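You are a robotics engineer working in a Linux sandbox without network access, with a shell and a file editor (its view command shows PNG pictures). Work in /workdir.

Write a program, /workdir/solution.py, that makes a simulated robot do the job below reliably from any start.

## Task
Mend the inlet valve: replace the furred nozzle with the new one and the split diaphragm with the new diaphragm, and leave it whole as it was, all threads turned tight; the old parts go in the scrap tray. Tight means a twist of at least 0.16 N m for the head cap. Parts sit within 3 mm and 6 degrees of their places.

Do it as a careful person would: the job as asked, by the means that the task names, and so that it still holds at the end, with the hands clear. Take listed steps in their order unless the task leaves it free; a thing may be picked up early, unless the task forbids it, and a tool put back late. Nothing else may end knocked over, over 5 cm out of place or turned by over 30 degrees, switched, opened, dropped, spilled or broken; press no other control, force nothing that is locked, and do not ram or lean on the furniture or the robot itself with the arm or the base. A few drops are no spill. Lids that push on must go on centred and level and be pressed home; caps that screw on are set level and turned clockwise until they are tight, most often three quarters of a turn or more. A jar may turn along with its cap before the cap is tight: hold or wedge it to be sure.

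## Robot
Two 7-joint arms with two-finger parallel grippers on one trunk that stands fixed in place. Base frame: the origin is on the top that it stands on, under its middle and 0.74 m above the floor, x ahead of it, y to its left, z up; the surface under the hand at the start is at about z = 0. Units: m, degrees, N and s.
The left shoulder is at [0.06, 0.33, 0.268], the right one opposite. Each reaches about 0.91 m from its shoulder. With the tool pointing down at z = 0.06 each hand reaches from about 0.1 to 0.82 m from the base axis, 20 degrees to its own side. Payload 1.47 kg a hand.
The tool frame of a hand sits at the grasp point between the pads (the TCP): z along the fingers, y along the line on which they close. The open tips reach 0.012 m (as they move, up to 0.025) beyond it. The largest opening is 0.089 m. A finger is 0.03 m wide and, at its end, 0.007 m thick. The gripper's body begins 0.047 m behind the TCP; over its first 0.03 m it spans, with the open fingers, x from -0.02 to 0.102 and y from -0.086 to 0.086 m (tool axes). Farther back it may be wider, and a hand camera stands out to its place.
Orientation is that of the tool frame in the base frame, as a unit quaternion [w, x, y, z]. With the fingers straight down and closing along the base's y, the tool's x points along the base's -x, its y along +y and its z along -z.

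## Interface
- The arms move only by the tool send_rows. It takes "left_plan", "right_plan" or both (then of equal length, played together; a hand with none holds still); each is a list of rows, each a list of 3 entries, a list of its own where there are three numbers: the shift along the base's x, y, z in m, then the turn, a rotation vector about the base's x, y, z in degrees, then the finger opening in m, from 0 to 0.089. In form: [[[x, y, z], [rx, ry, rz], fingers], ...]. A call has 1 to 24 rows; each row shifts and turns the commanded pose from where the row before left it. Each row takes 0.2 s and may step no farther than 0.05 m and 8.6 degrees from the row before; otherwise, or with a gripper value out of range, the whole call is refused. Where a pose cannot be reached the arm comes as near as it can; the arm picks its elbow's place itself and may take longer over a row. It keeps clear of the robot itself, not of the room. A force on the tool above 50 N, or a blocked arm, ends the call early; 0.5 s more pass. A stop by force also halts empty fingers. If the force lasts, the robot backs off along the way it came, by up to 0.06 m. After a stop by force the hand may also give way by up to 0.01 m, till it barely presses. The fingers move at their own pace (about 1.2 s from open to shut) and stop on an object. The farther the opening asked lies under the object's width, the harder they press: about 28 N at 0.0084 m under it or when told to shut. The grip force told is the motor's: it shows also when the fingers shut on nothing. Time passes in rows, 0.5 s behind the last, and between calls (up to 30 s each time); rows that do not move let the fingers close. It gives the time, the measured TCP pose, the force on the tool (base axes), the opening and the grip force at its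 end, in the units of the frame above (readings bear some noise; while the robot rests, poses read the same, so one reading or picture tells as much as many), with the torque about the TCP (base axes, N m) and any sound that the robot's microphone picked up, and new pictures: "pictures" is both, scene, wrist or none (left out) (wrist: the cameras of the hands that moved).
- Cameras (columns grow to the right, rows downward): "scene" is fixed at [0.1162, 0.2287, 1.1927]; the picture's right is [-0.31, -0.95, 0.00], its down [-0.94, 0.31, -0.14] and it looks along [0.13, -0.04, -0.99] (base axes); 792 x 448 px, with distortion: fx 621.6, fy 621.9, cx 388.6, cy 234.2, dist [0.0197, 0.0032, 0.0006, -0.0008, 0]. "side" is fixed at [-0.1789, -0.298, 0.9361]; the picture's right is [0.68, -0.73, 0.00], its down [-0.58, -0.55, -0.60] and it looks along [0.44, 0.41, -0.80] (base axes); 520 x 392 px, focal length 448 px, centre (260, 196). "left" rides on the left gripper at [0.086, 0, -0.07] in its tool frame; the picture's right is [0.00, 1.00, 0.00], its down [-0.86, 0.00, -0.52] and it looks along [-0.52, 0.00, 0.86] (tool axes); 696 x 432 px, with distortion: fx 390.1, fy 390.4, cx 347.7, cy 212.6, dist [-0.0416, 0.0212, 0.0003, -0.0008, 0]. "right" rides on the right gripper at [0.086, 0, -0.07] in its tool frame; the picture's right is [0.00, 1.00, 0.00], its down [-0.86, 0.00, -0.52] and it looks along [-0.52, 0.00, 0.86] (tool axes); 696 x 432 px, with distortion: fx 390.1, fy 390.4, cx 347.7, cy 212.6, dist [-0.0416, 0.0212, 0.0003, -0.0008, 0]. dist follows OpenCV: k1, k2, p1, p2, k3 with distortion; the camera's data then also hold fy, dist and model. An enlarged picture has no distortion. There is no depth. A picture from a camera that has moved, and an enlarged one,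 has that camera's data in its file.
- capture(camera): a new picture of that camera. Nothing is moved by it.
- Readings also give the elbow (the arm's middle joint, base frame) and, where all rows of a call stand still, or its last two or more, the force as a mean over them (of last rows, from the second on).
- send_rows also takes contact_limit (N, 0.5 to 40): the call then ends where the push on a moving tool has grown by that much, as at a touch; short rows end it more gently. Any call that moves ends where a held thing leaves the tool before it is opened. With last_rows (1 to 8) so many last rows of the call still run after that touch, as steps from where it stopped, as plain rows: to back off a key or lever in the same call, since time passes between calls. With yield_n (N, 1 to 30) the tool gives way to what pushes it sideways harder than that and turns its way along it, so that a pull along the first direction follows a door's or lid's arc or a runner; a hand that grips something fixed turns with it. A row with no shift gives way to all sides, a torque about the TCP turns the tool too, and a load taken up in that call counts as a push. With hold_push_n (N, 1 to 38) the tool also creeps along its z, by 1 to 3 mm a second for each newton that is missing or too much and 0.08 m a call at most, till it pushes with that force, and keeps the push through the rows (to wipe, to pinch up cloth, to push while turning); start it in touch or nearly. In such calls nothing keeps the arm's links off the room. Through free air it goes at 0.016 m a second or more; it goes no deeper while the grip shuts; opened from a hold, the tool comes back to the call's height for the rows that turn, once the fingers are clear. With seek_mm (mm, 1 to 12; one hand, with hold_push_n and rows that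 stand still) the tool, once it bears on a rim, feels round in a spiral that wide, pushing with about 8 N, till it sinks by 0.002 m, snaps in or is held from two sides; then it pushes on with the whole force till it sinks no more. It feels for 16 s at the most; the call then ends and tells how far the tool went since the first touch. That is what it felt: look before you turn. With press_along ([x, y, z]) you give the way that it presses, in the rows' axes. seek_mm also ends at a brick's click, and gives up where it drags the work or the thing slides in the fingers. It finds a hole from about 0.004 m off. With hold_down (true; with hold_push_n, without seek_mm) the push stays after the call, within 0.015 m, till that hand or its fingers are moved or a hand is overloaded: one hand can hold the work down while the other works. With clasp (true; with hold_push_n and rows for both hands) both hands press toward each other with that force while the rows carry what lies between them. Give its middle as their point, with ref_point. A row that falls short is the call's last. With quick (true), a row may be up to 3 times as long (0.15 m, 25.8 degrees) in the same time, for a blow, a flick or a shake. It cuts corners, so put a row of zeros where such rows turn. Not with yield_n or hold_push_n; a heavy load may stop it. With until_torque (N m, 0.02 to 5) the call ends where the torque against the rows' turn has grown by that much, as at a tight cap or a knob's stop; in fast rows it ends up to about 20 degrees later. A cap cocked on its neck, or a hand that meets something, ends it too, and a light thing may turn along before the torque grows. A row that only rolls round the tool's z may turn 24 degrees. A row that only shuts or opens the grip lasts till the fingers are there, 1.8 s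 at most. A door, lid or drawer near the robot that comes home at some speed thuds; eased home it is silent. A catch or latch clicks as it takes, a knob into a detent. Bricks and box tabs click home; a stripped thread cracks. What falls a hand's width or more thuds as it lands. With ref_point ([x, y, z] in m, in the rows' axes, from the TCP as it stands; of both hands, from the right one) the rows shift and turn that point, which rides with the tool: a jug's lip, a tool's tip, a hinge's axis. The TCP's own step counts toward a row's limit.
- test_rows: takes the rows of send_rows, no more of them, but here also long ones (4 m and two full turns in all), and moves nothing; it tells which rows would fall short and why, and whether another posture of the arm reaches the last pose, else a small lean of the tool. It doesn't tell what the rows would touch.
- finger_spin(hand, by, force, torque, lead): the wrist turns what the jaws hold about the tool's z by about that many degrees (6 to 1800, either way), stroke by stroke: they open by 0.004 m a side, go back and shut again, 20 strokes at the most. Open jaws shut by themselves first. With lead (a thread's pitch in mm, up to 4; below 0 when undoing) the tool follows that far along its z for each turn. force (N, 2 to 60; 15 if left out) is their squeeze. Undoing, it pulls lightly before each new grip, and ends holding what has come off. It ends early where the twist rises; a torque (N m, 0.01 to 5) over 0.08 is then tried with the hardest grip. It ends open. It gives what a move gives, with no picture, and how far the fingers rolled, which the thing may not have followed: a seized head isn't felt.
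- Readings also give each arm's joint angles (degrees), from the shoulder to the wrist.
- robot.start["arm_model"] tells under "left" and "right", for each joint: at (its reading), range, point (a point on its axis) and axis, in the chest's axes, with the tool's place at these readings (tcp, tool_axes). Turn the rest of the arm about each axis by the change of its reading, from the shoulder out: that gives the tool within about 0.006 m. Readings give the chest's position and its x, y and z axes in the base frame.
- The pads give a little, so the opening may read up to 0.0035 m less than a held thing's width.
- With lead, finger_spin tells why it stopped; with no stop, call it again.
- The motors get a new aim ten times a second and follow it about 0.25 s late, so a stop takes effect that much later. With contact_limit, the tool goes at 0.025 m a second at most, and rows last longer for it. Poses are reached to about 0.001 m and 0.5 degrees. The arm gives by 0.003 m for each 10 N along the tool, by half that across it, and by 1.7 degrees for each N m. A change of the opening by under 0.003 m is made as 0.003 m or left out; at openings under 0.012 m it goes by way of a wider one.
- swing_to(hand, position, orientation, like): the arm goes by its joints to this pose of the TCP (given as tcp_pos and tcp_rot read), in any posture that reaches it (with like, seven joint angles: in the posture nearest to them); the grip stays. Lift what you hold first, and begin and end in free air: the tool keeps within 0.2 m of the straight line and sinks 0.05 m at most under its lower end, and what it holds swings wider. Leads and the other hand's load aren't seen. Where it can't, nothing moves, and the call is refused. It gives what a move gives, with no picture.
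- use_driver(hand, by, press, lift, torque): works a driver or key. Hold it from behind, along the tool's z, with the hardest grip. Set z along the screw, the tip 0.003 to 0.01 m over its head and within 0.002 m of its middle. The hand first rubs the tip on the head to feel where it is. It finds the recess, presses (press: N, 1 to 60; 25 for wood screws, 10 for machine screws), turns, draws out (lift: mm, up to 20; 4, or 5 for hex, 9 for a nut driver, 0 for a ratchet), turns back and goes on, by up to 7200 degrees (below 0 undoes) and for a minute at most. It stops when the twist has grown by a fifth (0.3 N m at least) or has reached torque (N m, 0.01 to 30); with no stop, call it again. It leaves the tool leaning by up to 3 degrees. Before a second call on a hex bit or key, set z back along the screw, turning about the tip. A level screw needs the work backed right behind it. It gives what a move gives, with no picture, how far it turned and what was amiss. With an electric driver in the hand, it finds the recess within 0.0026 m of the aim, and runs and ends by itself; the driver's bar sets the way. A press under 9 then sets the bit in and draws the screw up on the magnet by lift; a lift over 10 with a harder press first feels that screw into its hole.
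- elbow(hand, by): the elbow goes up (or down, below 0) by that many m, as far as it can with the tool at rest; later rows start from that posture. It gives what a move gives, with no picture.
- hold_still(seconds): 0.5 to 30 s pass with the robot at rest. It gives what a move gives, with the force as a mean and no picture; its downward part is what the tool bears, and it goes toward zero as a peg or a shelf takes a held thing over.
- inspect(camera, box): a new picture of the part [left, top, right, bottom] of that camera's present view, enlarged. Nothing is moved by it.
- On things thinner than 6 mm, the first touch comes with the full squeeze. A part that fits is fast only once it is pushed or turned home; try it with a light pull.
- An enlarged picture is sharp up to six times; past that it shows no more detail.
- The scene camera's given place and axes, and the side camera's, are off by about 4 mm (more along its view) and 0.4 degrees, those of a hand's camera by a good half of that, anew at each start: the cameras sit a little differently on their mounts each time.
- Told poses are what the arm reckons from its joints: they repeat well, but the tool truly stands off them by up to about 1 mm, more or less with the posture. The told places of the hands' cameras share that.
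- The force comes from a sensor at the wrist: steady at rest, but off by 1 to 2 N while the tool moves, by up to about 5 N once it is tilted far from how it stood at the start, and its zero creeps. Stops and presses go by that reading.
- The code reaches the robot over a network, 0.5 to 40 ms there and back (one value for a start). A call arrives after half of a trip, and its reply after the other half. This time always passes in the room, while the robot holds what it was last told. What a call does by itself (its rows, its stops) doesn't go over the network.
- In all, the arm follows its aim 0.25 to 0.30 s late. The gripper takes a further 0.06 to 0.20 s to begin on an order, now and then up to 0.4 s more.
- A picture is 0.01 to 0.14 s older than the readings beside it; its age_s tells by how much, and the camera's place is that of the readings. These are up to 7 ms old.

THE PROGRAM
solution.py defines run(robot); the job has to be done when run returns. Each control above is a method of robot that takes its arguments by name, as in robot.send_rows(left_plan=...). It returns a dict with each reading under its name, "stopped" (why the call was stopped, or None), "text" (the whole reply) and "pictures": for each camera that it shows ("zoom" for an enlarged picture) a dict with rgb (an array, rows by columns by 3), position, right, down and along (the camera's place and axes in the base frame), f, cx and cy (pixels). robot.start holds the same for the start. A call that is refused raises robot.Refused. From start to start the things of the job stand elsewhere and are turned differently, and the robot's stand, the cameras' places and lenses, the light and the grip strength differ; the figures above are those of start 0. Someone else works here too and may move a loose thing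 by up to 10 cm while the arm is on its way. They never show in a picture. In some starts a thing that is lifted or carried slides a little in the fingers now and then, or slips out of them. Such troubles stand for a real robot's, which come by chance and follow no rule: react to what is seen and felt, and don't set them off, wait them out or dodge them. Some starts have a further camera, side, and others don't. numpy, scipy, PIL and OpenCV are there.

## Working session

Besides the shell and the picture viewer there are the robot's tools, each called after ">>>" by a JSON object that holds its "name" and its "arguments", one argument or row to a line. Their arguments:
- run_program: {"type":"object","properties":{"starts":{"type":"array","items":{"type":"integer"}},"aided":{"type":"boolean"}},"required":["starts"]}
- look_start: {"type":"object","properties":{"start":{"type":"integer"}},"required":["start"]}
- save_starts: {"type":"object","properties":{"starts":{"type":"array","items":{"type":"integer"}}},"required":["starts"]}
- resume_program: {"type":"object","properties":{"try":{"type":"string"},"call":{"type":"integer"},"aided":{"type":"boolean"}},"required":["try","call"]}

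Start 0 reads:
time_s: 0.0
left_tcp_pos: [0.251, 0.6818, 0.4286]
left_tcp_rot: [0.0, -0.001, 1.0, 0.0]
left_ft_force: [0.0, 0.0, 0.0]
left_torque: [0.0, 0.0, 0.0]
left_grip_width: 0.0888
left_grip_force: 0.0
left_joint angles: [-94.0, -13.7, 26.8, 96.4, 6.1, 95.8, 112.9]
left_elbow: [0.0851, 0.3079, 0.5639]
right_tcp_pos: [0.4889, -0.0314, 0.3697]
right_tcp_rot: [0.0, 0.0, 1.0, -0.001]
right_ft_force: [0.0, 0.0, 0.0]
right_torque: [0.0, 0.0, 0.0]
right_grip_width: 0.0888
right_grip_force: 0.0
right_joint angles: [18.2, 10.6, 19.3, 81.3, -3.6, 88.9, -142.8]
right_elbow: [0.152, -0.2819, 0.5471]
chest position: [0.0, 0.0001, 0.2681]
chest axes: [[1.0, 0.0004, 0.0], [-0.0004, 1.0, 0.0], [0.0, 0.0, 1.0]]
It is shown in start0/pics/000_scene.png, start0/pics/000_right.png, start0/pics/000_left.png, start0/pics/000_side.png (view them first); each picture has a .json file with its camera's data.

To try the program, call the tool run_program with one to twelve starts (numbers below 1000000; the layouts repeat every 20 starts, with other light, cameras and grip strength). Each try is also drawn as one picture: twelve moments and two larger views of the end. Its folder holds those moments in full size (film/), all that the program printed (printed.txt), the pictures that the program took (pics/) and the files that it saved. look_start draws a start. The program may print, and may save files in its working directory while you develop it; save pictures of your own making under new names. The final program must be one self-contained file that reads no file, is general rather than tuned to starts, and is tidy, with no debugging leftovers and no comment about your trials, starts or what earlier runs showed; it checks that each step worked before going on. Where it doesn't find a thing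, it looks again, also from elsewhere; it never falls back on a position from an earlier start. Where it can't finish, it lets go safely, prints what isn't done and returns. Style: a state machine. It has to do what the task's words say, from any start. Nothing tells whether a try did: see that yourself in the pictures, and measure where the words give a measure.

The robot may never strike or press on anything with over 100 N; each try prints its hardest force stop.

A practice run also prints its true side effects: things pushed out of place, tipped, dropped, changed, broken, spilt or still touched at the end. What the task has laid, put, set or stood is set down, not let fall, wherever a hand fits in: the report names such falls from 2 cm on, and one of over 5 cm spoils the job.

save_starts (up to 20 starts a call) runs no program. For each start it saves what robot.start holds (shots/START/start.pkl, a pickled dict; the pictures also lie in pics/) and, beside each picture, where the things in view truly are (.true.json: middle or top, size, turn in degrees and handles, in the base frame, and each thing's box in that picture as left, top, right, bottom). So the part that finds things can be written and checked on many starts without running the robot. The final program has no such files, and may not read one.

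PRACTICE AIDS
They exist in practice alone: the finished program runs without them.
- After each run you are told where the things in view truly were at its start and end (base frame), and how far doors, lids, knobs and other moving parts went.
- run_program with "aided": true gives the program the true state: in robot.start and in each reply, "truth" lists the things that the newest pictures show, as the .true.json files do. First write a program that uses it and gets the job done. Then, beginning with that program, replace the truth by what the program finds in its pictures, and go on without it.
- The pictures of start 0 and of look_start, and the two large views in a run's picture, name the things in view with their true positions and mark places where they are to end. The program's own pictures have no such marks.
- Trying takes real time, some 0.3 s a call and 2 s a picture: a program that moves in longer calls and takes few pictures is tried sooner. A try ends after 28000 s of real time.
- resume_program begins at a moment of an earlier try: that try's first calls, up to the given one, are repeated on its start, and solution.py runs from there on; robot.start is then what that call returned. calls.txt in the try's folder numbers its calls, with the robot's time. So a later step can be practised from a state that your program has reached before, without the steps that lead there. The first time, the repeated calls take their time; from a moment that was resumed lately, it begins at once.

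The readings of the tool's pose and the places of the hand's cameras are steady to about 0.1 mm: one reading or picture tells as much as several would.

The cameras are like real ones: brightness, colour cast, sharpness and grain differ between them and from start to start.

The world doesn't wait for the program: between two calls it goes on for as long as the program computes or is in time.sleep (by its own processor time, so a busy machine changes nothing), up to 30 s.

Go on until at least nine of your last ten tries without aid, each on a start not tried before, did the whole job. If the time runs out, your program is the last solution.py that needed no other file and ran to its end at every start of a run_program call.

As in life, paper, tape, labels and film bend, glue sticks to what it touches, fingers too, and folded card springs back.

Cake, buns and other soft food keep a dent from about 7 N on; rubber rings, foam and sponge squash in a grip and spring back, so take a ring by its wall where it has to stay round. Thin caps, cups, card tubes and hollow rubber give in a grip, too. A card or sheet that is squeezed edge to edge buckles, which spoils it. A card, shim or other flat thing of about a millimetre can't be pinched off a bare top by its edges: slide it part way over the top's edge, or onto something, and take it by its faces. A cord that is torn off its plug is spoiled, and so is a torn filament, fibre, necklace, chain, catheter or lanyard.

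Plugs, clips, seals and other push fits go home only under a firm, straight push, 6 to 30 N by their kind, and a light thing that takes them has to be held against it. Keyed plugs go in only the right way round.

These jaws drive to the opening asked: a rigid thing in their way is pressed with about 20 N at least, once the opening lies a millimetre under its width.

```bash
cd /workdir; ls -laR . | head -50; cat start0/pics/*.json; nproc; free -g; python3 --version
```

```text
.:
total 16
drwxr-xr-x  4 agent agent 4096 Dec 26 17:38 .
drwxr-xr-x 22 root  root  4096 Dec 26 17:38 ..
drwxr-xr-x  2 agent agent 4096 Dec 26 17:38 pics
drwxr-xr-x  3 agent agent 4096 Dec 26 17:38 start0

./pics:
total 8
drwxr-xr-x 2 agent agent 4096 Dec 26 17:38 .
drwxr-xr-x 4 agent agent 4096 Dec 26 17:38 ..

./start0:
total 12
drwxr-xr-x 3 agent agent 4096 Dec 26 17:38 .
drwxr-xr-x 4 agent agent 4096 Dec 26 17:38 ..
drwxr-xr-x 2 agent agent 4096 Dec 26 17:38 pics

./start0/pics:
total 1408
drwxr-xr-x 2 agent agent   4096 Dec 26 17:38 .
drwxr-xr-x 3 agent agent   4096 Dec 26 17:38 ..
-rw-r--r-- 1 agent agent    275 Jan  1  1970 000_left.json
-rw-r--r-- 1 agent agent 394258 Jan  1  1970 000_left.png
-rw-r--r-- 1 agent agent    275 Jan  1  1970 000_right.json
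-rw-r--r-- 1 agent agent 293709 Jan  1  1970 000_right.png
-rw-r--r-- 1 agent agent    276 Jan  1  1970 000_scene.json
-rw-r--r-- 1 agent agent 430855 Jan  1  1970 000_scene.png
-rw-r--r-- 1 agent agent    199 Jan  1  1970 000_side.json
-rw-r--r-- 1 agent agent 288499 Jan  1  1970 000_side.png
{"position": [0.1654, 0.6821, 0.4987], "right": [-0.0004, 1.0, 0.0013], "down": [0.8564, -0.0003, 0.5163], "along": [0.5163, 0.0013, -0.8564], "f": 390.1, "cx": 347.7, "cy": 212.6, "fy": 390.4, "dist": [-0.0416, 0.0212, 0.0003, -0.0008, 0], "model": "radial", "age_s": 0.052}{"position": [0.4035, -0.031, 0.4405], "right": [0.0001, 1.0, -0.0017], "down": [0.8565, 0.0008, 0.5163], "along": [0.5163, -0.0015, -0.8565], "f": 390.1, "cx": 347.7, "cy": 212.6, "fy": 390.4, "dist": [-0.0416, 0.0212, 0.0003, -0.0008, 0], "model": "radial", "age_s": 0.045}{"position": [0.1162, 0.2287, 1.1927], "right": [-0.3102, -0.9507, 0.0], "down": [-0.9418, 0.3074, -0.1359], "along": [0.1292, -0.0422, -0.9907], "f": 621.6, "cx": 388.6, "cy": 234.2, "fy": 621.9, "dist": [0.0197, 0.0032, 0.0006, -0.0008, 0], "model": "radial", "age_s": 0.05}{"position": [-0.1789, -0.298, 0.9361], "right": [0.6827, -0.7307, 0.0], "down": [-0.5847, -0.5463, -0.5998], "along": [0.4383, 0.4095, -0.8002], "f": 448.1, "cx": 260.0, "cy": 196.0, "age_s": 0.032}2
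               total        used        free      shared  buff/cache   available
Mem:               3           0           3           0           0           3
Swap:              0           0           0
Python 3.13.15
```

View /workdir/start0/pics/000_scene.png

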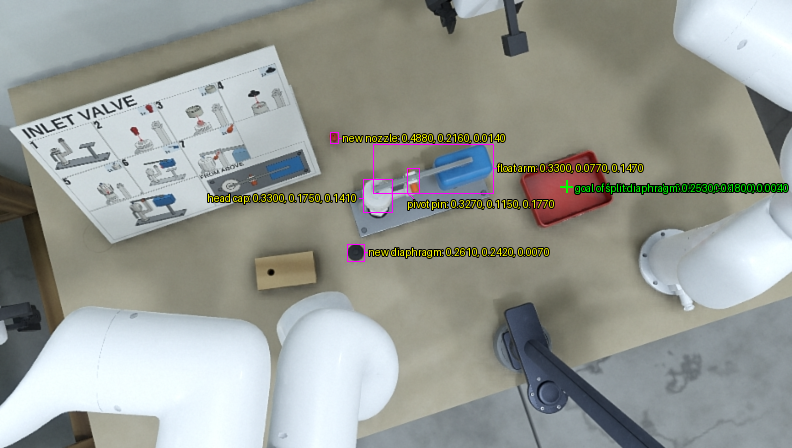

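View /workdir/start0/pics/000_right.png

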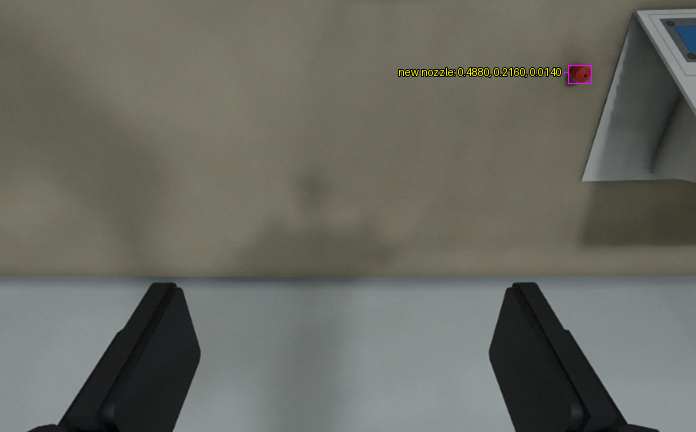

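View /workdir/start0/pics/000_left.png

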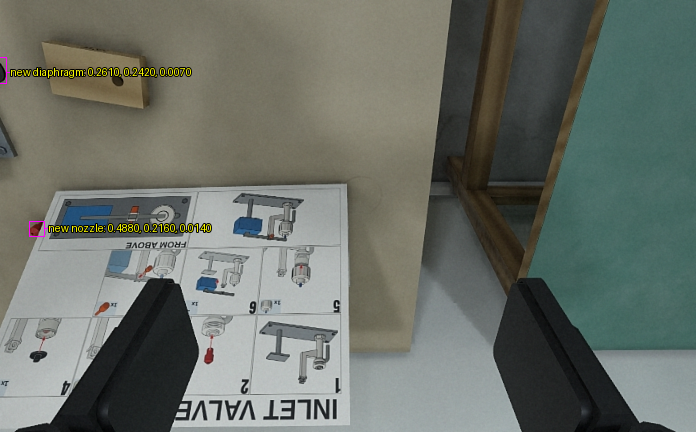

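View /workdir/start0/pics/000_side.png

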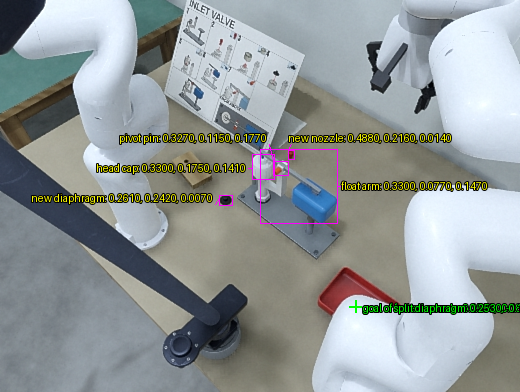

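>>> {"name": "save_starts", "arguments": {
  "starts": [0,1,2,3,4,5,6,7,8,9,10,11,12,13,14,15,16,17,18,19]
}}

```text
shots/0: start.pkl, pics/000_scene.true.json, pics/000_right.true.json, pics/000_left.true.json, pics/000_side.true.json
shots/1: start.pkl, pics/000_scene.true.json, pics/000_right.true.json, pics/000_left.true.json, pics/000_side.true.json
shots/2: start.pkl, pics/000_scene.true.json, pics/000_right.true.json, pics/000_left.true.json, pics/000_side.true.json
shots/3: start.pkl, pics/000_scene.true.json, pics/000_right.true.json, pics/000_left.true.json, pics/000_side.true.json
shots/4: start.pkl, pics/000_scene.true.json, pics/000_right.true.json, pics/000_left.true.json, pics/000_side.true.json
shots/5: start.pkl, pics/000_scene.true.json, pics/000_right.true.json, pics/000_left.true.json, pics/000_side.true.json
shots/6: start.pkl, pics/000_scene.true.json, pics/000_right.true.json, pics/000_left.true.json, pics/000_side.true.json
shots/7: start.pkl, pics/000_scene.true.json, pics/000_right.true.json, pics/000_left.true.json, pics/000_side.true.json
shots/8: start.pkl, pics/000_scene.true.json, pics/000_right.true.json, pics/000_left.true.json, pics/000_side.true.json
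shots/9: start.pkl, pics/000_scene.true.json, pics/000_right.true.json, pics/000_left.true.json, pics/000_side.true.json
shots/10: start.pkl, pics/000_scene.true.json, pics/000_right.true.json, pics/000_left.true.json, pics/000_side.true.json
shots/11: start.pkl, pics/000_scene.true.json, pics/000_right.true.json, pics/000_left.true.json, pics/000_side.true.json
shots/12: start.pkl, pics/000_scene.true.json, pics/000_right.true.json, pics/000_left.true.json, pics/000_side.true.json
shots/13: start.pkl, pics/000_scene.true.json, pics/000_right.true.json, pics/000_left.true.json, pics/000_side.true.json
shots/14: start.pkl, pics/000_scene.true.json, pics/000_right.true.json, pics/000_left.true.json, pics/000_side.true.json
shots/15: start.pkl, pics/000_scene.true.json, pics/000_right.true.json, pics/000_left.true.json, pics/000_side.true.json
shots/16: start.pkl, pics/000_scene.true.json, pics/000_right.true.json, pics/000_left.true.json, pics/000_side.true.json
shots/17: start.pkl, pics/000_scene.true.json, pics/000_right.true.json, pics/000_left.true.json, pics/000_side.true.json
shots/18: start.pkl, pics/000_scene.true.json, pics/000_right.true.json, pics/000_left.true.json, pics/000_side.true.json
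shots/19: start.pkl, pics/000_scene.true.json, pics/000_right.true.json, pics/000_left.true.json, pics/000_side.true.json
```

```bash
cd /workdir; ls shots/0 shots/0/pics; for f in shots/0/pics/*.true.json; do echo $f; cat $f; echo; done; python3 -c "
import pickle, numpy as np
s=pickle.load(open('shots/0/start.pkl','rb'))
for k,v in s.items():
    if k!='pictures': print(k, repr(v))
for k,v in s['pictures'].items():
    print(k, {a:(b if a!='rgb' else b.shape) for a,b in v.items()})
"; pip list 2>/dev/null
```

```text
shots/0:
pics
start.pkl

shots/0/pics:
000_left.json
000_left.png
000_left.true.json
000_right.json
000_right.png
000_right.true.json
000_scene.json
000_scene.png
000_scene.true.json
000_side.json
000_side.png
000_side.true.json
shots/0/pics/000_left.true.json
{"time_s": 0.0, "things": [{"name": "new nozzle", "centre": [0.488, 0.216, 0.014], "size": [0.016, 0.016, 0.027], "yaw": -126.0, "tilt": 0, "foot_top_z": [0.0, 0.027], "box": [29, 221, 44, 236]}, {"name": "new diaphragm", "centre": [0.261, 0.242, 0.007], "size": [0.032, 0.032, 0.013], "yaw": 151.0, "tilt": 0, "foot_top_z": [0.0, 0.013], "box": [-8, 57, 6, 83]}, {"name": "float arm", "centre": [0.33, 0.077, 0.147], "size": [0.208, 0.054, 0.074], "yaw": -90.0, "tilt": 0, "foot_top_z": [0.11, 0.184]}, {"name": "pivot pin", "centre": [0.327, 0.115, 0.177], "size": [0.013, 0.013, 0.042], "yaw": -90.0, "tilt": 93, "foot_top_z": [0.169, 0.185]}, {"name": "head cap", "centre": [0.33, 0.175, 0.141], "size": [0.051, 0.051, 0.058], "yaw": -90.0, "tilt": 0, "foot_top_z": [0.112, 0.171]}, {"name": "scrap tray", "top": [0.253, -0.18, 0.004], "size": [0.144, 0.104], "yaw": -87.0}]}
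shots/0/pics/000_right.true.json
{"time_s": 0.0, "things": [{"name": "new nozzle", "centre": [0.488, 0.216, 0.014], "size": [0.016, 0.016, 0.027], "yaw": -126.0, "tilt": 0, "foot_top_z": [0.0, 0.027], "box": [568, 65, 591, 83]}, {"name": "new diaphragm", "centre": [0.261, 0.242, 0.007], "size": [0.032, 0.032, 0.013], "yaw": 151.0, "tilt": 0, "foot_top_z": [0.0, 0.013]}, {"name": "float arm", "centre": [0.33, 0.077, 0.147], "size": [0.208, 0.054, 0.074], "yaw": -90.0, "tilt": 0, "foot_top_z": [0.11, 0.184]}, {"name": "pivot pin", "centre": [0.327, 0.115, 0.177], "size": [0.013, 0.013, 0.042], "yaw": -90.0, "tilt": 93, "foot_top_z": [0.169, 0.185]}, {"name": "head cap", "centre": [0.33, 0.175, 0.141], "size": [0.051, 0.051, 0.058], "yaw": -90.0, "tilt": 0, "foot_top_z": [0.112, 0.171]}, {"name": "scrap tray", "top": [0.253, -0.18, 0.004], "size": [0.144, 0.104], "yaw": -87.0}]}
shots/0/pics/000_scene.true.json
{"time_s": 0.0, "things": [{"name": "new nozzle", "centre": [0.488, 0.216, 0.014], "size": [0.016, 0.016, 0.027], "yaw": -126.0, "tilt": 0, "foot_top_z": [0.0, 0.027], "box": [330, 132, 338, 143]}, {"name": "new diaphragm", "centre": [0.261, 0.242, 0.007], "size": [0.032, 0.032, 0.013], "yaw": 151.0, "tilt": 0, "foot_top_z": [0.0, 0.013], "box": [347, 244, 364, 261]}, {"name": "float arm", "centre": [0.33, 0.077, 0.147], "size": [0.208, 0.054, 0.074], "yaw": -90.0, "tilt": 0, "foot_top_z": [0.11, 0.184], "box": [373, 144, 493, 193]}, {"name": "pivot pin", "centre": [0.327, 0.115, 0.177], "size": [0.013, 0.013, 0.042], "yaw": -90.0, "tilt": 93, "foot_top_z": [0.169, 0.185], "box": [407, 168, 419, 193]}, {"name": "head cap", "centre": [0.33, 0.175, 0.141], "size": [0.051, 0.051, 0.058], "yaw": -90.0, "tilt": 0, "foot_top_z": [0.112, 0.171], "box": [363, 179, 392, 212]},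 {"name": "scrap tray", "top": [0.253, -0.18, 0.004], "size": [0.144, 0.104], "yaw": -87.0}]}
shots/0/pics/000_side.true.json
{"time_s": 0.0, "things": [{"name": "new nozzle", "centre": [0.488, 0.216, 0.014], "size": [0.016, 0.016, 0.027], "yaw": -126.0, "tilt": 0, "foot_top_z": [0.0, 0.027], "box": [288, 150, 294, 159]}, {"name": "new diaphragm", "centre": [0.261, 0.242, 0.007], "size": [0.032, 0.032, 0.013], "yaw": 151.0, "tilt": 0, "foot_top_z": [0.0, 0.013], "box": [219, 195, 232, 205]}, {"name": "float arm", "centre": [0.33, 0.077, 0.147], "size": [0.208, 0.054, 0.074], "yaw": -90.0, "tilt": 0, "foot_top_z": [0.11, 0.184], "box": [260, 149, 337, 223]}, {"name": "pivot pin", "centre": [0.327, 0.115, 0.177], "size": [0.013, 0.013, 0.042], "yaw": -90.0, "tilt": 93, "foot_top_z": [0.169, 0.185], "box": [273, 161, 288, 175]}, {"name": "head cap", "centre": [0.33, 0.175, 0.141], "size": [0.051, 0.051, 0.058], "yaw": -90.0, "tilt": 0, "foot_top_z": [0.112, 0.171], "box": [252, 154, 274, 179]}, {"name": "scrap tray", "top": [0.253, -0.18, 0.004], "size": [0.144, 0.104], "yaw": -87.0}]}
stopped None
text 'time_s: 0.0\nleft_tcp_pos: [0.251, 0.6818, 0.4286]\nleft_tcp_rot: [0.0, -0.001, 1.0, 0.0]\nleft_ft_force: [0.0, 0.0, 0.0]\nleft_torque: [0.0, 0.0, 0.0]\nleft_grip_width: 0.0888\nleft_grip_force: 0.0\nleft_joint angles: [-94.0, -13.7, 26.8, 96.4, 6.1, 95.8, 112.9]\nleft_elbow: [0.0851, 0.3079, 0.5639]\nright_tcp_pos: [0.4889, -0.0314, 0.3697]\nright_tcp_rot: [0.0, 0.0, 1.0, -0.001]\nright_ft_force: [0.0, 0.0, 0.0]\nright_torque: [0.0, 0.0, 0.0]\nright_grip_width: 0.0888\nright_grip_force: 0.0\nright_joint angles: [18.2, 10.6, 19.3, 81.3, -3.6, 88.9, -142.8]\nright_elbow: [0.152, -0.2819, 0.5471]\nchest position: [0.0, 0.0001, 0.2681]\nchest axes: [[1.0, 0.0004, 0.0], [-0.0004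, 1.0, 0.0], [0.0, 0.0, 1.0]]'
time_s 0.0
left_tcp_pos [0.251, 0.6818, 0.4286]
left_tcp_rot [0.0, -0.001, 1.0, 0.0]
left_ft_force [0.0, 0.0, 0.0]
left_torque [0.0, 0.0, 0.0]
left_grip_width 0.0888
left_grip_force 0.0
left_joint angles [-94.0, -13.7, 26.8, 96.4, 6.1, 95.8, 112.9]
left_elbow [0.0851, 0.3079, 0.5639]
right_tcp_pos [0.4889, -0.0314, 0.3697]
right_tcp_rot [0.0, 0.0, 1.0, -0.001]
right_ft_force [0.0, 0.0, 0.0]
right_torque [0.0, 0.0, 0.0]
right_grip_width 0.0888
right_grip_force 0.0
right_joint angles [18.2, 10.6, 19.3, 81.3, -3.6, 88.9, -142.8]
right_elbow [0.152, -0.2819, 0.5471]
chest position [0.0, 0.0001, 0.2681]
chest axes [[1.0, 0.0004, 0.0], [-0.0004, 1.0, 0.0], [0.0, 0.0, 1.0]]
arm_model {'left': {'at': [-94.0, -13.67, 26.85, 96.37, 6.12, 95.83, 112.87], 'range': [[-175.0, 175.0], [-116.0, 118.0], [-175.0, 175.0], [-3.0, 181.0], [-175.0, 175.0], [-95.0, 178.0], [-175.0, 175.0]], 'point': [[0.06, 0.33, 0.0], [0.06, 0.33, 0.0], [0.0648, 0.2609, 0.2847], [0.0853, 0.308, 0.2958], [0.2221, 0.6116, 0.4073], [0.2221, 0.6116, 0.4073], [0.2515, 0.6817, 0.3103]], 'axis': [[0.0, 0.0, -1.0], [-0.9976, -0.0698, 0.0], [-0.0165, 0.2357, -0.9717], [-0.9207, 0.3755, 0.1067], [-0.3858, -0.917, -0.1018], [-0.9218, 0.3877, 0.0007], [0.0006, -0.0005, 1.0]], 'slides': [False, False, False, False, False, False, False], 'tcp': [0.2514, 0.6818, 0.1605], 'tool_axes': [[-1.0, -0.0009, 0.0006], [-0.0009, 1.0, 0.0005], [-0.0006, 0.0005, -1.0]]}, 'right': {'at': [18.16, 10.55, 19.32, 81.3, -3.56, 88.86, -142.76], 'range': [[-175.0, 175.0], [-116.0, 118.0], [-175.0, 175.0], [-3.0, 181.0], [-175.0, 175.0], [-95.0, 178.0], [-175.0, 175.0]], 'point': [[0.06, -0.33, 0.0], [0.06, -0.33, 0.0], [0.111, -0.3133, 0.2881], [0.1519, -0.2816, 0.279], [0.4286, -0.077, 0.3488], [0.4286, -0.077,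 0.3488], [0.489, -0.0312, 0.2516]], 'axis': [[0.0, 0.0, 1.0], [-0.3117, 0.9502, 0.0], [0.174, 0.0571, 0.9831], [-0.6031, 0.7953, 0.0606], [0.7958, 0.6052, -0.0221], [-0.6053, 0.796, -0.0014], [-0.0009, -0.0024, -1.0]], 'slides': [False, False, False, False, False, False, False], 'tcp': [0.4889, -0.0316, 0.1018], 'tool_axes': [[-1.0, -0.0003, 0.0009], [-0.0003, 1.0, -0.0024], [-0.0009, -0.0024, -1.0]]}}
scene {'position': array([0.1162, 0.2287, 1.1927]), 'right': array([-0.3102, -0.9507,  0.    ]), 'down': array([-0.9418,  0.3074, -0.1359]), 'along': array([ 0.1292, -0.0422, -0.9907]), 'f': 621.6, 'cx': 388.6, 'cy': 234.2, 'fy': 621.9, 'dist': array([ 0.0197,  0.0032,  0.0006, -0.0008,  0.    ]), 'model': 'radial', 'age_s': 0.05, 'rgb': (448, 792, 3)}
right {'position': array([ 0.4035, -0.031 ,  0.4405]), 'right': array([ 1.0e-04,  1.0e+00, -1.7e-03]), 'down': array([8.565e-01, 8.000e-04, 5.163e-01]), 'along': array([ 0.5163, -0.0015, -0.8565]), 'f': 390.1, 'cx': 347.7, 'cy': 212.6, 'fy': 390.4, 'dist': array([-0.0416,  0.0212,  0.0003, -0.0008,  0.    ]), 'model': 'radial', 'age_s': 0.045, 'rgb': (432, 696, 3)}
left {'position': array([0.1654, 0.6821, 0.4987]), 'right': array([-4.0e-04,  1.0e+00,  1.3e-03]), 'down': array([ 8.564e-01, -3.000e-04,  5.163e-01]), 'along': array([ 0.5163,  0.0013, -0.8564]), 'f': 390.1, 'cx': 347.7, 'cy': 212.6, 'fy': 390.4, 'dist': array([-0.0416,  0.0212,  0.0003, -0.0008,  0.    ]), 'model': 'radial', 'age_s': 0.052, 'rgb': (432, 696, 3)}
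side {'position': array([-0.1789, -0.298 ,  0.9361]), 'right': array([ 0.6827, -0.7307,  0.    ]), 'down': array([-0.5847, -0.5463, -0.5998]), 'along': array([ 0.4383,  0.4095, -0.8002]), 'f': 448.1, 'cx': 260.0, 'cy': 196.0, 'age_s': 0.032, 'rgb': (392, 520, 3)}
```

```bash
cd /workdir; python3 -c "
import pickle, numpy as np, json, cv2
ims=[]
for i in range(20):
    s=pickle.load(open(f'shots/{i}/start.pkl','rb'))
    t=json.load(open(f'shots/{i}/pics/000_scene.true.json'))
    print(i, 'L',s['left_tcp_pos'],s['left_tcp_rot'],'R',s['right_tcp_pos'],s['right_tcp_rot'], s['chest position'], s['pictures']['scene']['position'], s['pictures']['scene']['rgb'].shape,s['pictures']['left']['rgb'].shape, s['pictures']['left']['f'])
    for th in t['things']:
        print('    ',th['name'],th.get('centre',th.get('top')),th['size'],th['yaw'],th.get('tilt'),th.get('foot_top_z'), 'box' in th)
    ims.append(cv2.resize(s['pictures']['scene']['rgb'],(792,448)))
for k in range(5):
    a=np.vstack([np.hstack(ims[4*k:4*k+2]),np.hstack(ims[4*k+2:4*k+4])])
    cv2.imwrite(f'/tmp/m{k}.png',a[:,:,::-1])
"
```

```text
0 L [0.251, 0.6818, 0.4286] [0.0, -0.001, 1.0, 0.0] R [0.4889, -0.0314, 0.3697] [0.0, 0.0, 1.0, -0.001] [0.0, 0.0001, 0.2681] [0.1162 0.2287 1.1927] (448, 792, 3) (432, 696, 3) 390.1
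     new nozzle [0.488, 0.216, 0.014] [0.016, 0.016, 0.027] -126.0 0 [0.0, 0.027] True
     new diaphragm [0.261, 0.242, 0.007] [0.032, 0.032, 0.013] 151.0 0 [0.0, 0.013] True
     float arm [0.33, 0.077, 0.147] [0.208, 0.054, 0.074] -90.0 0 [0.11, 0.184] True
     pivot pin [0.327, 0.115, 0.177] [0.013, 0.013, 0.042] -90.0 93 [0.169, 0.185] True
     head cap [0.33, 0.175, 0.141] [0.051, 0.051, 0.058] -90.0 0 [0.112, 0.171] True
     scrap tray [0.253, -0.18, 0.004] [0.144, 0.104] -87.0 None None False
1 L [0.3909, 0.0213, 0.4415] [0.0, 0.0, 1.0, 0.0] R [0.5494, -0.3297, 0.357] [0.0, 0.0, 1.0, 0.0] [-0.0001, 0.0, 0.2682] [ 0.0848 -0.0045  1.1171] (448, 792, 3) (432, 696, 3) 390.1
     new nozzle [0.383, 0.048, 0.014] [0.016, 0.016, 0.027] 74.0 0 [0.0, 0.027] True
     new diaphragm [0.263, 0.045, 0.007] [0.032, 0.032, 0.013] -54.0 0 [0.0, 0.013] True
     float arm [0.28, -0.123, 0.147] [0.208, 0.054, 0.074] -90.0 0 [0.11, 0.184] True
     pivot pin [0.277, -0.085, 0.177] [0.013, 0.013, 0.042] -90.0 93 [0.169, 0.185] True
     head cap [0.28, -0.025, 0.141] [0.051, 0.051, 0.058] -90.0 0 [0.112, 0.171] True
     scrap tray [0.197, -0.349, 0.004] [0.144, 0.104] -108.0 None None False
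     leaflet [0.531, 0.16, 0.133] [0.42, 0.193, 0.265] -90.0 0 [0.0, 0.265] True
2 L [0.3367, 0.2002, 0.3631] [0.0, 0.0, 1.0, 0.0] R [0.3821, -0.0856, 0.3776] [0.0, 0.0, 1.0, 0.0] [-0.0001, 0.0, 0.268] [ 0.1128 -0.0626  1.188 ] (448, 792, 3) (432, 696, 3) 390.1
     new nozzle [0.34, 0.242, 0.014] [0.016, 0.016, 0.027] 163.0 0 [0.0, 0.027] True
     new diaphragm [0.337, 0.122, 0.011] [0.032, 0.032, 0.013] 99.0 17 [-0.001, 0.023] True
     float arm [0.28, 0.027, 0.147] [0.208, 0.054, 0.074] -90.0 0 [0.11, 0.184] True
     pivot pin [0.277, 0.065, 0.177] [0.013, 0.013, 0.042] -90.0 93 [0.169, 0.185] True
     head cap [0.28, 0.125, 0.141] [0.051, 0.051, 0.058] -90.0 0 [0.112, 0.171] True
     scrap tray [0.247, -0.258, 0.004] [0.144, 0.104] -81.0 None None False
     spares block [0.172, 0.263, 0.009] [0.11, 0.06, 0.018] -117.0 0 [0.0, 0.018] True
     leaflet [0.576, 0.427, 0.133] [0.42, 0.193, 0.265] -84.0 0 [0.0, 0.265] True
     scrap tray [0.247, -0.258, 0.015] [0.15, 0.11, 0.03] -81.0 0 [0.0, 0.03] True
3 L [0.377, 0.1063, 0.4485] [0.0, 0.0, 1.0, 0.0] R [0.3582, -0.1593, 0.4457] [0.001, -0.001, 1.0, 0.001] [-0.0, 0.0001, 0.2681] [-0.1139  0.265   1.4346] (448, 792, 3) (432, 696, 3) 390.1
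     new nozzle [0.432, -0.035, 0.014] [0.016, 0.016, 0.027] -51.0 0 [0.0, 0.027] True
     new diaphragm [0.254, -0.015, 0.007] [0.032, 0.032, 0.013] -65.0 0 [0.0, 0.013] True
     float arm [0.33, -0.023, 0.147] [0.208, 0.054, 0.074] -90.0 0 [0.11, 0.184] True
     pivot pin [0.327, 0.015, 0.177] [0.013, 0.013, 0.042] -90.0 93 [0.169, 0.185] True
     head cap [0.33, 0.075, 0.141] [0.051, 0.051, 0.058] -90.0 0 [0.112, 0.171] True
     scrap tray [0.397, -0.235, 0.004] [0.144, 0.104] -55.0 None None False
     leaflet [0.593, 0.243, 0.133] [0.42, 0.193, 0.265] -96.0 0 [0.0, 0.265] True
     scrap tray [0.397, -0.235, 0.015] [0.15, 0.11, 0.03] -55.0 0 [0.0, 0.03] True
4 L [0.3896, 0.0385, 0.3387] [0.0, -0.001, 1.0, 0.0] R [0.3243, -0.3305, 0.4178] [0.001, -0.001, 1.0, 0.001] [-0.0001, -0.0, 0.268] [-0.1165 -0.0451  1.1317] (448, 792, 3) (432, 696, 3) 390.1
     new nozzle [0.454, -0.153, 0.014] [0.016, 0.016, 0.027] -139.0 0 [0.0, 0.027] True
     new diaphragm [0.386, 0.153, 0.007] [0.032, 0.032, 0.013] 53.0 0 [0.0, 0.013] True
     float arm [0.33, -0.173, 0.147] [0.208, 0.054, 0.074] -90.0 0 [0.11, 0.184] True
     pivot pin [0.327, -0.135, 0.177] [0.013, 0.013, 0.042] -90.0 93 [0.169, 0.185] True
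     head cap [0.33, -0.075, 0.141] [0.051, 0.051, 0.058] -90.0 0 [0.112, 0.171] True
     scrap tray [0.247, -0.447, 0.004] [0.144, 0.104] -55.0 None None False
     leaflet [0.61, 0.153, 0.133] [0.42, 0.193, 0.265] -93.0 0 [0.0, 0.265] True
     spares block [0.198, -0.029, 0.009] [0.11, 0.06, 0.018] -95.0 0 [0.0, 0.018] True
     scrap tray [0.247, -0.447, 0.015] [0.15, 0.11, 0.03] -55.0 0 [0.0, 0.03] True
5 L [0.3445, 0.309, 0.3824] [0.0, 0.0, 1.0, 0.0] R [0.3157, -0.0518, 0.3738] [0.0, -0.001, 1.0, 0.001] [-0.0, 0.0, 0.268] [0.095  0.0663 1.5652] (448, 792, 3) (432, 696, 3) 390.1
     new nozzle [0.251, 0.089, 0.014] [0.016, 0.016, 0.027] 165.0 0 [0.0, 0.027] True
     new diaphragm [0.416, 0.256, 0.007] [0.032, 0.032, 0.013] 127.0 0 [0.0, 0.013] True
     float arm [0.33, 0.077, 0.147] [0.208, 0.054, 0.074] -90.0 0 [0.11, 0.184] True
     pivot pin [0.327, 0.115, 0.177] [0.013, 0.013, 0.042] -90.0 93 [0.169, 0.185] True
     head cap [0.33, 0.175, 0.141] [0.051, 0.051, 0.058] -90.0 0 [0.112, 0.171] True
     scrap tray [0.242, -0.195, 0.004] [0.144, 0.104] -125.0 None None False
     spares block [0.267, 0.333, 0.009] [0.11, 0.06, 0.018] -66.0 0 [0.0, 0.018] True
     scrap tray [0.242, -0.195, 0.015] [0.15, 0.11, 0.03] -125.0 0 [0.0, 0.03] True
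     leaflet [0.64, 0.431, 0.133] [0.42, 0.193, 0.265] -94.0 0 [0.0, 0.265] True
6 L [0.3297, 0.2116, 0.4633] [0.0, -0.001, 1.0, 0.0] R [0.3894, -0.0401, 0.4606] [0.0, -0.001, 1.0, 0.0] [0.0, 0.0, 0.268] [-0.0154  0.2149  1.2067] (448, 792, 3) (432, 696, 3) 390.1
     new nozzle [0.193, 0.054, 0.014] [0.016, 0.016, 0.027] 110.0 0 [0.0, 0.027] True
     new diaphragm [0.267, 0.128, 0.007] [0.032, 0.032, 0.013] 75.0 0 [0.0, 0.013] True
     float arm [0.33, 0.077, 0.147] [0.208, 0.054, 0.074] -90.0 0 [0.11, 0.184] True
     pivot pin [0.327, 0.115, 0.177] [0.013, 0.013, 0.042] -90.0 93 [0.169, 0.185] True
     head cap [0.33, 0.175, 0.141] [0.051, 0.051, 0.058] -90.0 0 [0.112, 0.171] True
     scrap tray [0.45, -0.175, 0.004] [0.144, 0.104] -98.0 None None False
7 L [0.3587, 0.1586, 0.458] [0.001, -0.001, 1.0, 0.001] R [0.3721, -0.1218, 0.3954] [0.0, 0.0, 1.0, 0.0] [-0.0, -0.0, 0.2679] [-0.1535  0.3597  1.4293] (448, 792, 3) (432, 696, 3) 390.1
     new nozzle [0.51, 0.004, 0.014] [0.016, 0.016, 0.027] 95.0 0 [0.0, 0.027] True
     new diaphragm [0.212, 0.272, 0.015] [0.032, 0.032, 0.013] -88.0 38 [-0.004, 0.034] True
     float arm [0.33, -0.023, 0.147] [0.208, 0.054, 0.074] -90.0 0 [0.11, 0.184] True
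     pivot pin [0.327, 0.015, 0.177] [0.013, 0.013, 0.042] -90.0 93 [0.169, 0.185] True
     head cap [0.33, 0.075, 0.141] [0.051, 0.051, 0.058] -90.0 0 [0.112, 0.171] True
     scrap tray [0.233, -0.29, 0.004] [0.144, 0.104] -81.0 None None False
     scrap tray [0.233, -0.29, 0.015] [0.15, 0.11, 0.03] -81.0 0 [0.0, 0.03] True
8 L [0.3785, 0.1008, 0.4402] [0.0, 0.0, 1.0, 0.0] R [0.327, -0.3302, 0.357] [0.0, 0.0, 1.0, 0.0] [0.0001, -0.0001, 0.2678] [-0.1784  0.0885  1.082 ] (448, 792, 3) (432, 696, 3) 390.1
     new nozzle [0.165, 0.222, 0.014] [0.016, 0.016, 0.027] 88.0 0 [0.0, 0.027] True
     new diaphragm [0.081, 0.193, 0.007] [0.032, 0.032, 0.013] -164.0 0 [0.0, 0.013] True
     float arm [0.18, -0.123, 0.147] [0.208, 0.054, 0.074] -90.0 0 [0.11, 0.184] True
     pivot pin [0.177, -0.085, 0.177] [0.013, 0.013, 0.042] -90.0 93 [0.169, 0.185] True
     head cap [0.18, -0.025, 0.141] [0.051, 0.051, 0.058] -90.0 0 [0.112, 0.171] True
     scrap tray [0.201, -0.351, 0.015] [0.15, 0.11, 0.03] -82.0 0 [0.0, 0.03] True
     leaflet [0.422, 0.221, 0.133] [0.42, 0.193, 0.265] -70.0 0 [0.0, 0.265] True
9 L [0.3186, -0.0285, 0.4279] [0.0, 0.001, 1.0, 0.0] R [0.356, -0.3937, 0.418] [0.0, 0.0, 1.0, 0.0] [0.0001, 0.0, 0.2681] [-0.0561 -0.1523  1.1613] (448, 792, 3) (432, 696, 3) 390.1
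     new nozzle [0.105, -0.006, 0.014] [0.016, 0.016, 0.027] 78.0 0 [0.0, 0.027] True
     new diaphragm [0.143, -0.162, 0.007] [0.032, 0.032, 0.013] 126.0 0 [0.0, 0.013] True
     float arm [0.23, -0.123, 0.147] [0.208, 0.054, 0.074] -90.0 0 [0.11, 0.184] True
     pivot pin [0.227, -0.085, 0.177] [0.013, 0.013, 0.042] -90.0 93 [0.169, 0.185] True
     head cap [0.23, -0.025, 0.141] [0.051, 0.051, 0.058] -90.0 0 [0.112, 0.171] True
     scrap tray [0.316, -0.355, 0.004] [0.144, 0.104] -100.0 None None False
     scrap tray [0.316, -0.355, 0.015] [0.15, 0.11, 0.03] -100.0 0 [0.0, 0.03] True
     leaflet [0.533, 0.168, 0.133] [0.42, 0.193, 0.265] -91.0 0 [0.0, 0.265] True
10 L [0.288, 0.2654, 0.4555] [0.0, 0.0, 1.0, 0.0] R [0.3915, -0.0167, 0.4209] [0.001, 0.0, 1.0, 0.001] [0.0, -0.0, 0.2679] [-0.1103  0.089   1.4402] (448, 792, 3) (432, 696, 3) 390.1
     new nozzle [0.191, 0.203, 0.014] [0.016, 0.016, 0.027] 0.0 0 [0.0, 0.027] True
     new diaphragm [0.404, 0.104, 0.007] [0.032, 0.032, 0.013] 118.0 0 [0.0, 0.013] True
     float arm [0.33, 0.077, 0.147] [0.208, 0.054, 0.074] -90.0 0 [0.11, 0.184] True
     pivot pin [0.327, 0.115, 0.177] [0.013, 0.013, 0.042] -90.0 93 [0.169, 0.185] True
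     head cap [0.33, 0.175, 0.141] [0.051, 0.051, 0.058] -90.0 0 [0.112, 0.171] True
     scrap tray [0.181, -0.096, 0.004] [0.144, 0.104] -67.0 None None False
11 L [0.4558, 0.0781, 0.37] [0.0, 0.0, 1.0, 0.0] R [0.289, -0.265, 0.4154] [-0.001, 0.0, 1.0, 0.0] [-0.0001, 0.0, 0.2681] [ 0.214  -0.0475  1.1657] (448, 792, 3) (432, 696, 3) 390.1
     new nozzle [0.346, -0.074, 0.008] [0.016, 0.016, 0.027] 90.0 90 [-0.002, 0.017] True
     new diaphragm [0.174, -0.086, 0.007] [0.032, 0.032, 0.013] 53.0 0 [0.0, 0.013] True
     float arm [0.28, -0.073, 0.147] [0.208, 0.054, 0.074] -90.0 0 [0.11, 0.184] True
     pivot pin [0.277, -0.035, 0.177] [0.013, 0.013, 0.042] -90.0 93 [0.169, 0.185] True
     head cap [0.28, 0.025, 0.141] [0.051, 0.051, 0.058] -90.0 0 [0.112, 0.171] True
     scrap tray [0.231, -0.282, 0.004] [0.144, 0.104] -89.0 None None False
     leaflet [0.549, 0.239, 0.133] [0.42, 0.193, 0.265] -89.0 0 [0.0, 0.265] True
     spares block [0.294, 0.161, 0.009] [0.11, 0.06, 0.018] -89.0 0 [0.0, 0.018] True
     scrap tray [0.231, -0.282, 0.015] [0.15, 0.11, 0.03] -89.0 0 [0.0, 0.03] True
12 L [0.3625, 0.1486, 0.3898] [0.0, -0.001, 1.0, 0.001] R [0.3394, -0.1955, 0.3688] [0.0, 0.0, 1.0, 0.0] [-0.0, 0.0001, 0.2679] [ 0.2359 -0.1986  1.4646] (448, 792, 3) (432, 696, 3) 390.1
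     new nozzle [0.39, 0.156, 0.014] [0.016, 0.016, 0.027] -56.0 0 [0.0, 0.027] True
     new diaphragm [0.325, 0.262, 0.007] [0.032, 0.032, 0.013] 57.0 0 [0.0, 0.013] True
     float arm [0.33, -0.123, 0.147] [0.208, 0.054, 0.074] -90.0 0 [0.11, 0.184] True
     pivot pin [0.327, -0.085, 0.177] [0.013, 0.013, 0.042] -90.0 93 [0.169, 0.185] True
     head cap [0.33, -0.025, 0.141] [0.051, 0.051, 0.058] -90.0 0 [0.112, 0.171] True
     scrap tray [0.245, -0.323, 0.004] [0.144, 0.104] -64.0 None None False
     spares block [0.305, 0.164, 0.009] [0.11, 0.06, 0.018] -81.0 0 [0.0, 0.018] True
     leaflet [0.604, 0.179, 0.133] [0.42, 0.193, 0.265] -74.0 0 [0.0, 0.265] True
     scrap tray [0.245, -0.323, 0.015] [0.15, 0.11, 0.03] -64.0 0 [0.0, 0.03] True
13 L [0.3642, 0.4049, 0.3919] [0.0, 0.0, 1.0, 0.0] R [0.3205, 0.004, 0.4577] [-0.001, 0.0, 1.0, -0.001] [0.0002, -0.0002, 0.268] [-0.1171  0.0066  1.1078] (448, 792, 3) (432, 696, 3) 390.1
     new nozzle [0.17, 0.235, 0.014] [0.016, 0.016, 0.027] 127.0 0 [0.0, 0.027] True
     new diaphragm [0.276, 0.351, 0.007] [0.032, 0.032, 0.013] -123.0 0 [0.0, 0.013] True
     float arm [0.23, 0.027, 0.147] [0.208, 0.054, 0.074] -90.0 0 [0.11, 0.184] True
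     pivot pin [0.227, 0.065, 0.177] [0.013, 0.013, 0.042] -90.0 93 [0.169, 0.185] True
     head cap [0.23, 0.125, 0.141] [0.051, 0.051, 0.058] -90.0 0 [0.112, 0.171] True
     scrap tray [0.15, -0.177, 0.004] [0.144, 0.104] -98.0 None None False
     leaflet [0.51, 0.272, 0.133] [0.42, 0.193, 0.265] -104.0 0 [0.0, 0.265] True
14 L [0.3584, 0.157, 0.4548] [0.0, 0.0, 1.0, 0.001] R [0.3639, -0.1432, 0.4082] [0.001, -0.003, 1.0, -0.001] [-0.0001, 0.0001, 0.2679] [-0.2513 -0.662   1.2834] (448, 792, 3) (432, 696, 3) 390.1
     new nozzle [0.253, 0.295, 0.014] [0.016, 0.016, 0.027] -1.0 0 [0.0, 0.027] True
     new diaphragm [0.322, 0.289, 0.007] [0.032, 0.032, 0.013] -84.0 0 [0.0, 0.013] True
     float arm [0.28, -0.073, 0.147] [0.208, 0.054, 0.074] -90.0 0 [0.11, 0.184] True
     pivot pin [0.277, -0.035, 0.177] [0.013, 0.013, 0.042] -90.0 93 [0.169, 0.185] True
     head cap [0.28, 0.025, 0.141] [0.051, 0.051, 0.058] -90.0 0 [0.112, 0.171] True
     scrap tray [0.38, -0.358, 0.004] [0.144, 0.104] -113.0 None None False
     leaflet [0.52, 0.212, 0.133] [0.42, 0.193, 0.265] -92.0 0 [0.0, 0.265] True
15 L [0.3666, 0.1374, 0.415] [-0.001, -0.002, 1.0, 0.0] R [0.3533, -0.168, 0.4203] [0.0, -0.001, 1.0, 0.0] [-0.0, 0.0, 0.2678] [-0.1174  0.1167  1.3574] (448, 792, 3) (432, 696, 3) 390.1
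     new nozzle [0.379, 0.112, 0.014] [0.016, 0.016, 0.027] 91.0 0 [0.0, 0.027] True
     new diaphragm [0.393, 0.244, 0.007] [0.032, 0.032, 0.013] -108.0 0 [0.0, 0.013] True
     float arm [0.33, -0.073, 0.147] [0.208, 0.054, 0.074] -90.0 0 [0.11, 0.184] True
     pivot pin [0.327, -0.035, 0.177] [0.013, 0.013, 0.042] -90.0 93 [0.169, 0.185] True
     head cap [0.33, 0.025, 0.141] [0.051, 0.051, 0.058] -90.0 0 [0.112, 0.171] True
     scrap tray [0.318, -0.342, 0.004] [0.144, 0.104] -77.0 None None False
     leaflet [0.608, 0.156, 0.133] [0.42, 0.193, 0.265] -74.0 0 [0.0, 0.265] True
     spares block [0.189, 0.075, 0.009] [0.11, 0.06, 0.018] -127.0 0 [0.0, 0.018] True
     scrap tray [0.318, -0.342, 0.015] [0.15, 0.11, 0.03] -77.0 0 [0.0, 0.03] True
16 L [0.3554, 0.1638, 0.3711] [0.0, 0.0, 1.0, 0.0] R [0.4338, -0.3304, 0.3704] [-0.001, 0.001, 1.0, 0.0] [0.0, -0.0, 0.2681] [0.0975 0.135  1.1629] (448, 792, 3) (432, 696, 3) 390.1
     new nozzle [0.262, 0.3, 0.014] [0.016, 0.016, 0.027] -91.0 0 [0.0, 0.027] True
     new diaphragm [0.341, 0.244, 0.007] [0.032, 0.032, 0.013] -128.0 0 [0.0, 0.013] True
     float arm [0.28, -0.073, 0.147] [0.208, 0.054, 0.074] -90.0 0 [0.11, 0.184] True
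     pivot pin [0.277, -0.035, 0.177] [0.013, 0.013, 0.042] -90.0 93 [0.169, 0.185] True
     head cap [0.28, 0.025, 0.141] [0.051, 0.051, 0.058] -90.0 0 [0.112, 0.171] True
     scrap tray [0.217, -0.304, 0.004] [0.144, 0.104] -117.0 None None False
     leaflet [0.542, 0.215, 0.133] [0.42, 0.193, 0.265] -110.0 0 [0.0, 0.265] True
     spares block [0.233, 0.2, 0.009] [0.11, 0.06, 0.018] -63.0 0 [0.0, 0.018] True
     scrap tray [0.217, -0.304, 0.015] [0.15, 0.11, 0.03] -117.0 0 [0.0, 0.03] True
17 L [0.3532, 0.1696, 0.4592] [-0.001, -0.001, 1.0, 0.001] R [0.3268, -0.3293, 0.3564] [0.0, -0.003, 1.0, 0.0] [0.0, -0.0001, 0.2681] [-0.0898  0.1897  1.1155] (448, 792, 3) (432, 696, 3) 390.1
     new nozzle [0.134, 0.126, 0.014] [0.016, 0.016, 0.027] -147.0 0 [0.0, 0.027] True
     new diaphragm [0.301, 0.294, 0.007] [0.032, 0.032, 0.013] 46.0 0 [0.0, 0.013] True
     float arm [0.28, -0.073, 0.147] [0.208, 0.054, 0.074] -90.0 0 [0.11, 0.184] True
     pivot pin [0.277, -0.035, 0.177] [0.013, 0.013, 0.042] -90.0 93 [0.169, 0.185] True
     head cap [0.28, 0.025, 0.141] [0.051, 0.051, 0.058] -90.0 0 [0.112, 0.171] True
     scrap tray [0.201, -0.323, 0.004] [0.144, 0.104] -100.0 None None False
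     scrap tray [0.201, -0.323, 0.015] [0.15, 0.11, 0.03] -100.0 0 [0.0, 0.03] True
     leaflet [0.586, 0.215, 0.133] [0.42, 0.193, 0.265] -84.0 0 [0.0, 0.265] True
18 L [0.3576, 0.3573, 0.3706] [0.0, 0.0, 1.0, 0.0] R [0.3899, -0.0384, 0.4514] [0.0, 0.0, 1.0, 0.0] [-0.0, -0.0, 0.268] [0.0942 0.0841 1.1326] (448, 792, 3) (432, 696, 3) 390.1
     new nozzle [0.37, 0.326, 0.014] [0.016, 0.016, 0.027] 31.0 0 [0.0, 0.027] True
     new diaphragm [0.285, 0.27, 0.025] [0.032, 0.032, 0.013] 18.0 0 [0.018, 0.031] True
     float arm [0.33, 0.027, 0.147] [0.208, 0.054, 0.074] -90.0 0 [0.11, 0.184] True
     pivot pin [0.327, 0.065, 0.177] [0.013, 0.013, 0.042] -90.0 93 [0.169, 0.185] True
     head cap [0.33, 0.125, 0.141] [0.051, 0.051, 0.058] -90.0 0 [0.112, 0.171] True
     scrap tray [0.253, -0.196, 0.004] [0.144, 0.104] -127.0 None None False
     leaflet [0.58, 0.381, 0.133] [0.42, 0.193, 0.265] -75.0 0 [0.0, 0.265] True
     spares block [0.266, 0.246, 0.009] [0.11, 0.06, 0.018] -63.0 0 [0.0, 0.018] True
19 L [0.3871, -0.0603, 0.3394] [0.001, 0.0, 1.0, 0.0] R [0.3911, -0.4246, 0.4183] [0.0, -0.001, 1.0, 0.0] [-0.0, 0.0001, 0.268] [-0.0304 -0.1608  1.1658] (448, 792, 3) (432, 696, 3) 390.1
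     new nozzle [0.306, 0.115, 0.014] [0.016, 0.016, 0.027] -74.0 0 [0.0, 0.027] True
     new diaphragm [0.133, 0.028, 0.016] [0.032, 0.032, 0.013] 163.0 47 [-0.002, 0.034] True
     float arm [0.23, -0.173, 0.147] [0.208, 0.054, 0.074] -90.0 0 [0.11, 0.184] True
     pivot pin [0.227, -0.135, 0.177] [0.013, 0.013, 0.042] -90.0 93 [0.169, 0.185] True
     head cap [0.23, -0.075, 0.141] [0.051, 0.051, 0.058] -90.0 0 [0.112, 0.171] True
     leaflet [0.552, 0.083, 0.133] [0.42, 0.193, 0.265] -91.0 0 [0.0, 0.265] True
     scrap tray [0.221, -0.437, 0.015] [0.15, 0.11, 0.03] -79.0 0 [0.0, 0.03] False
```

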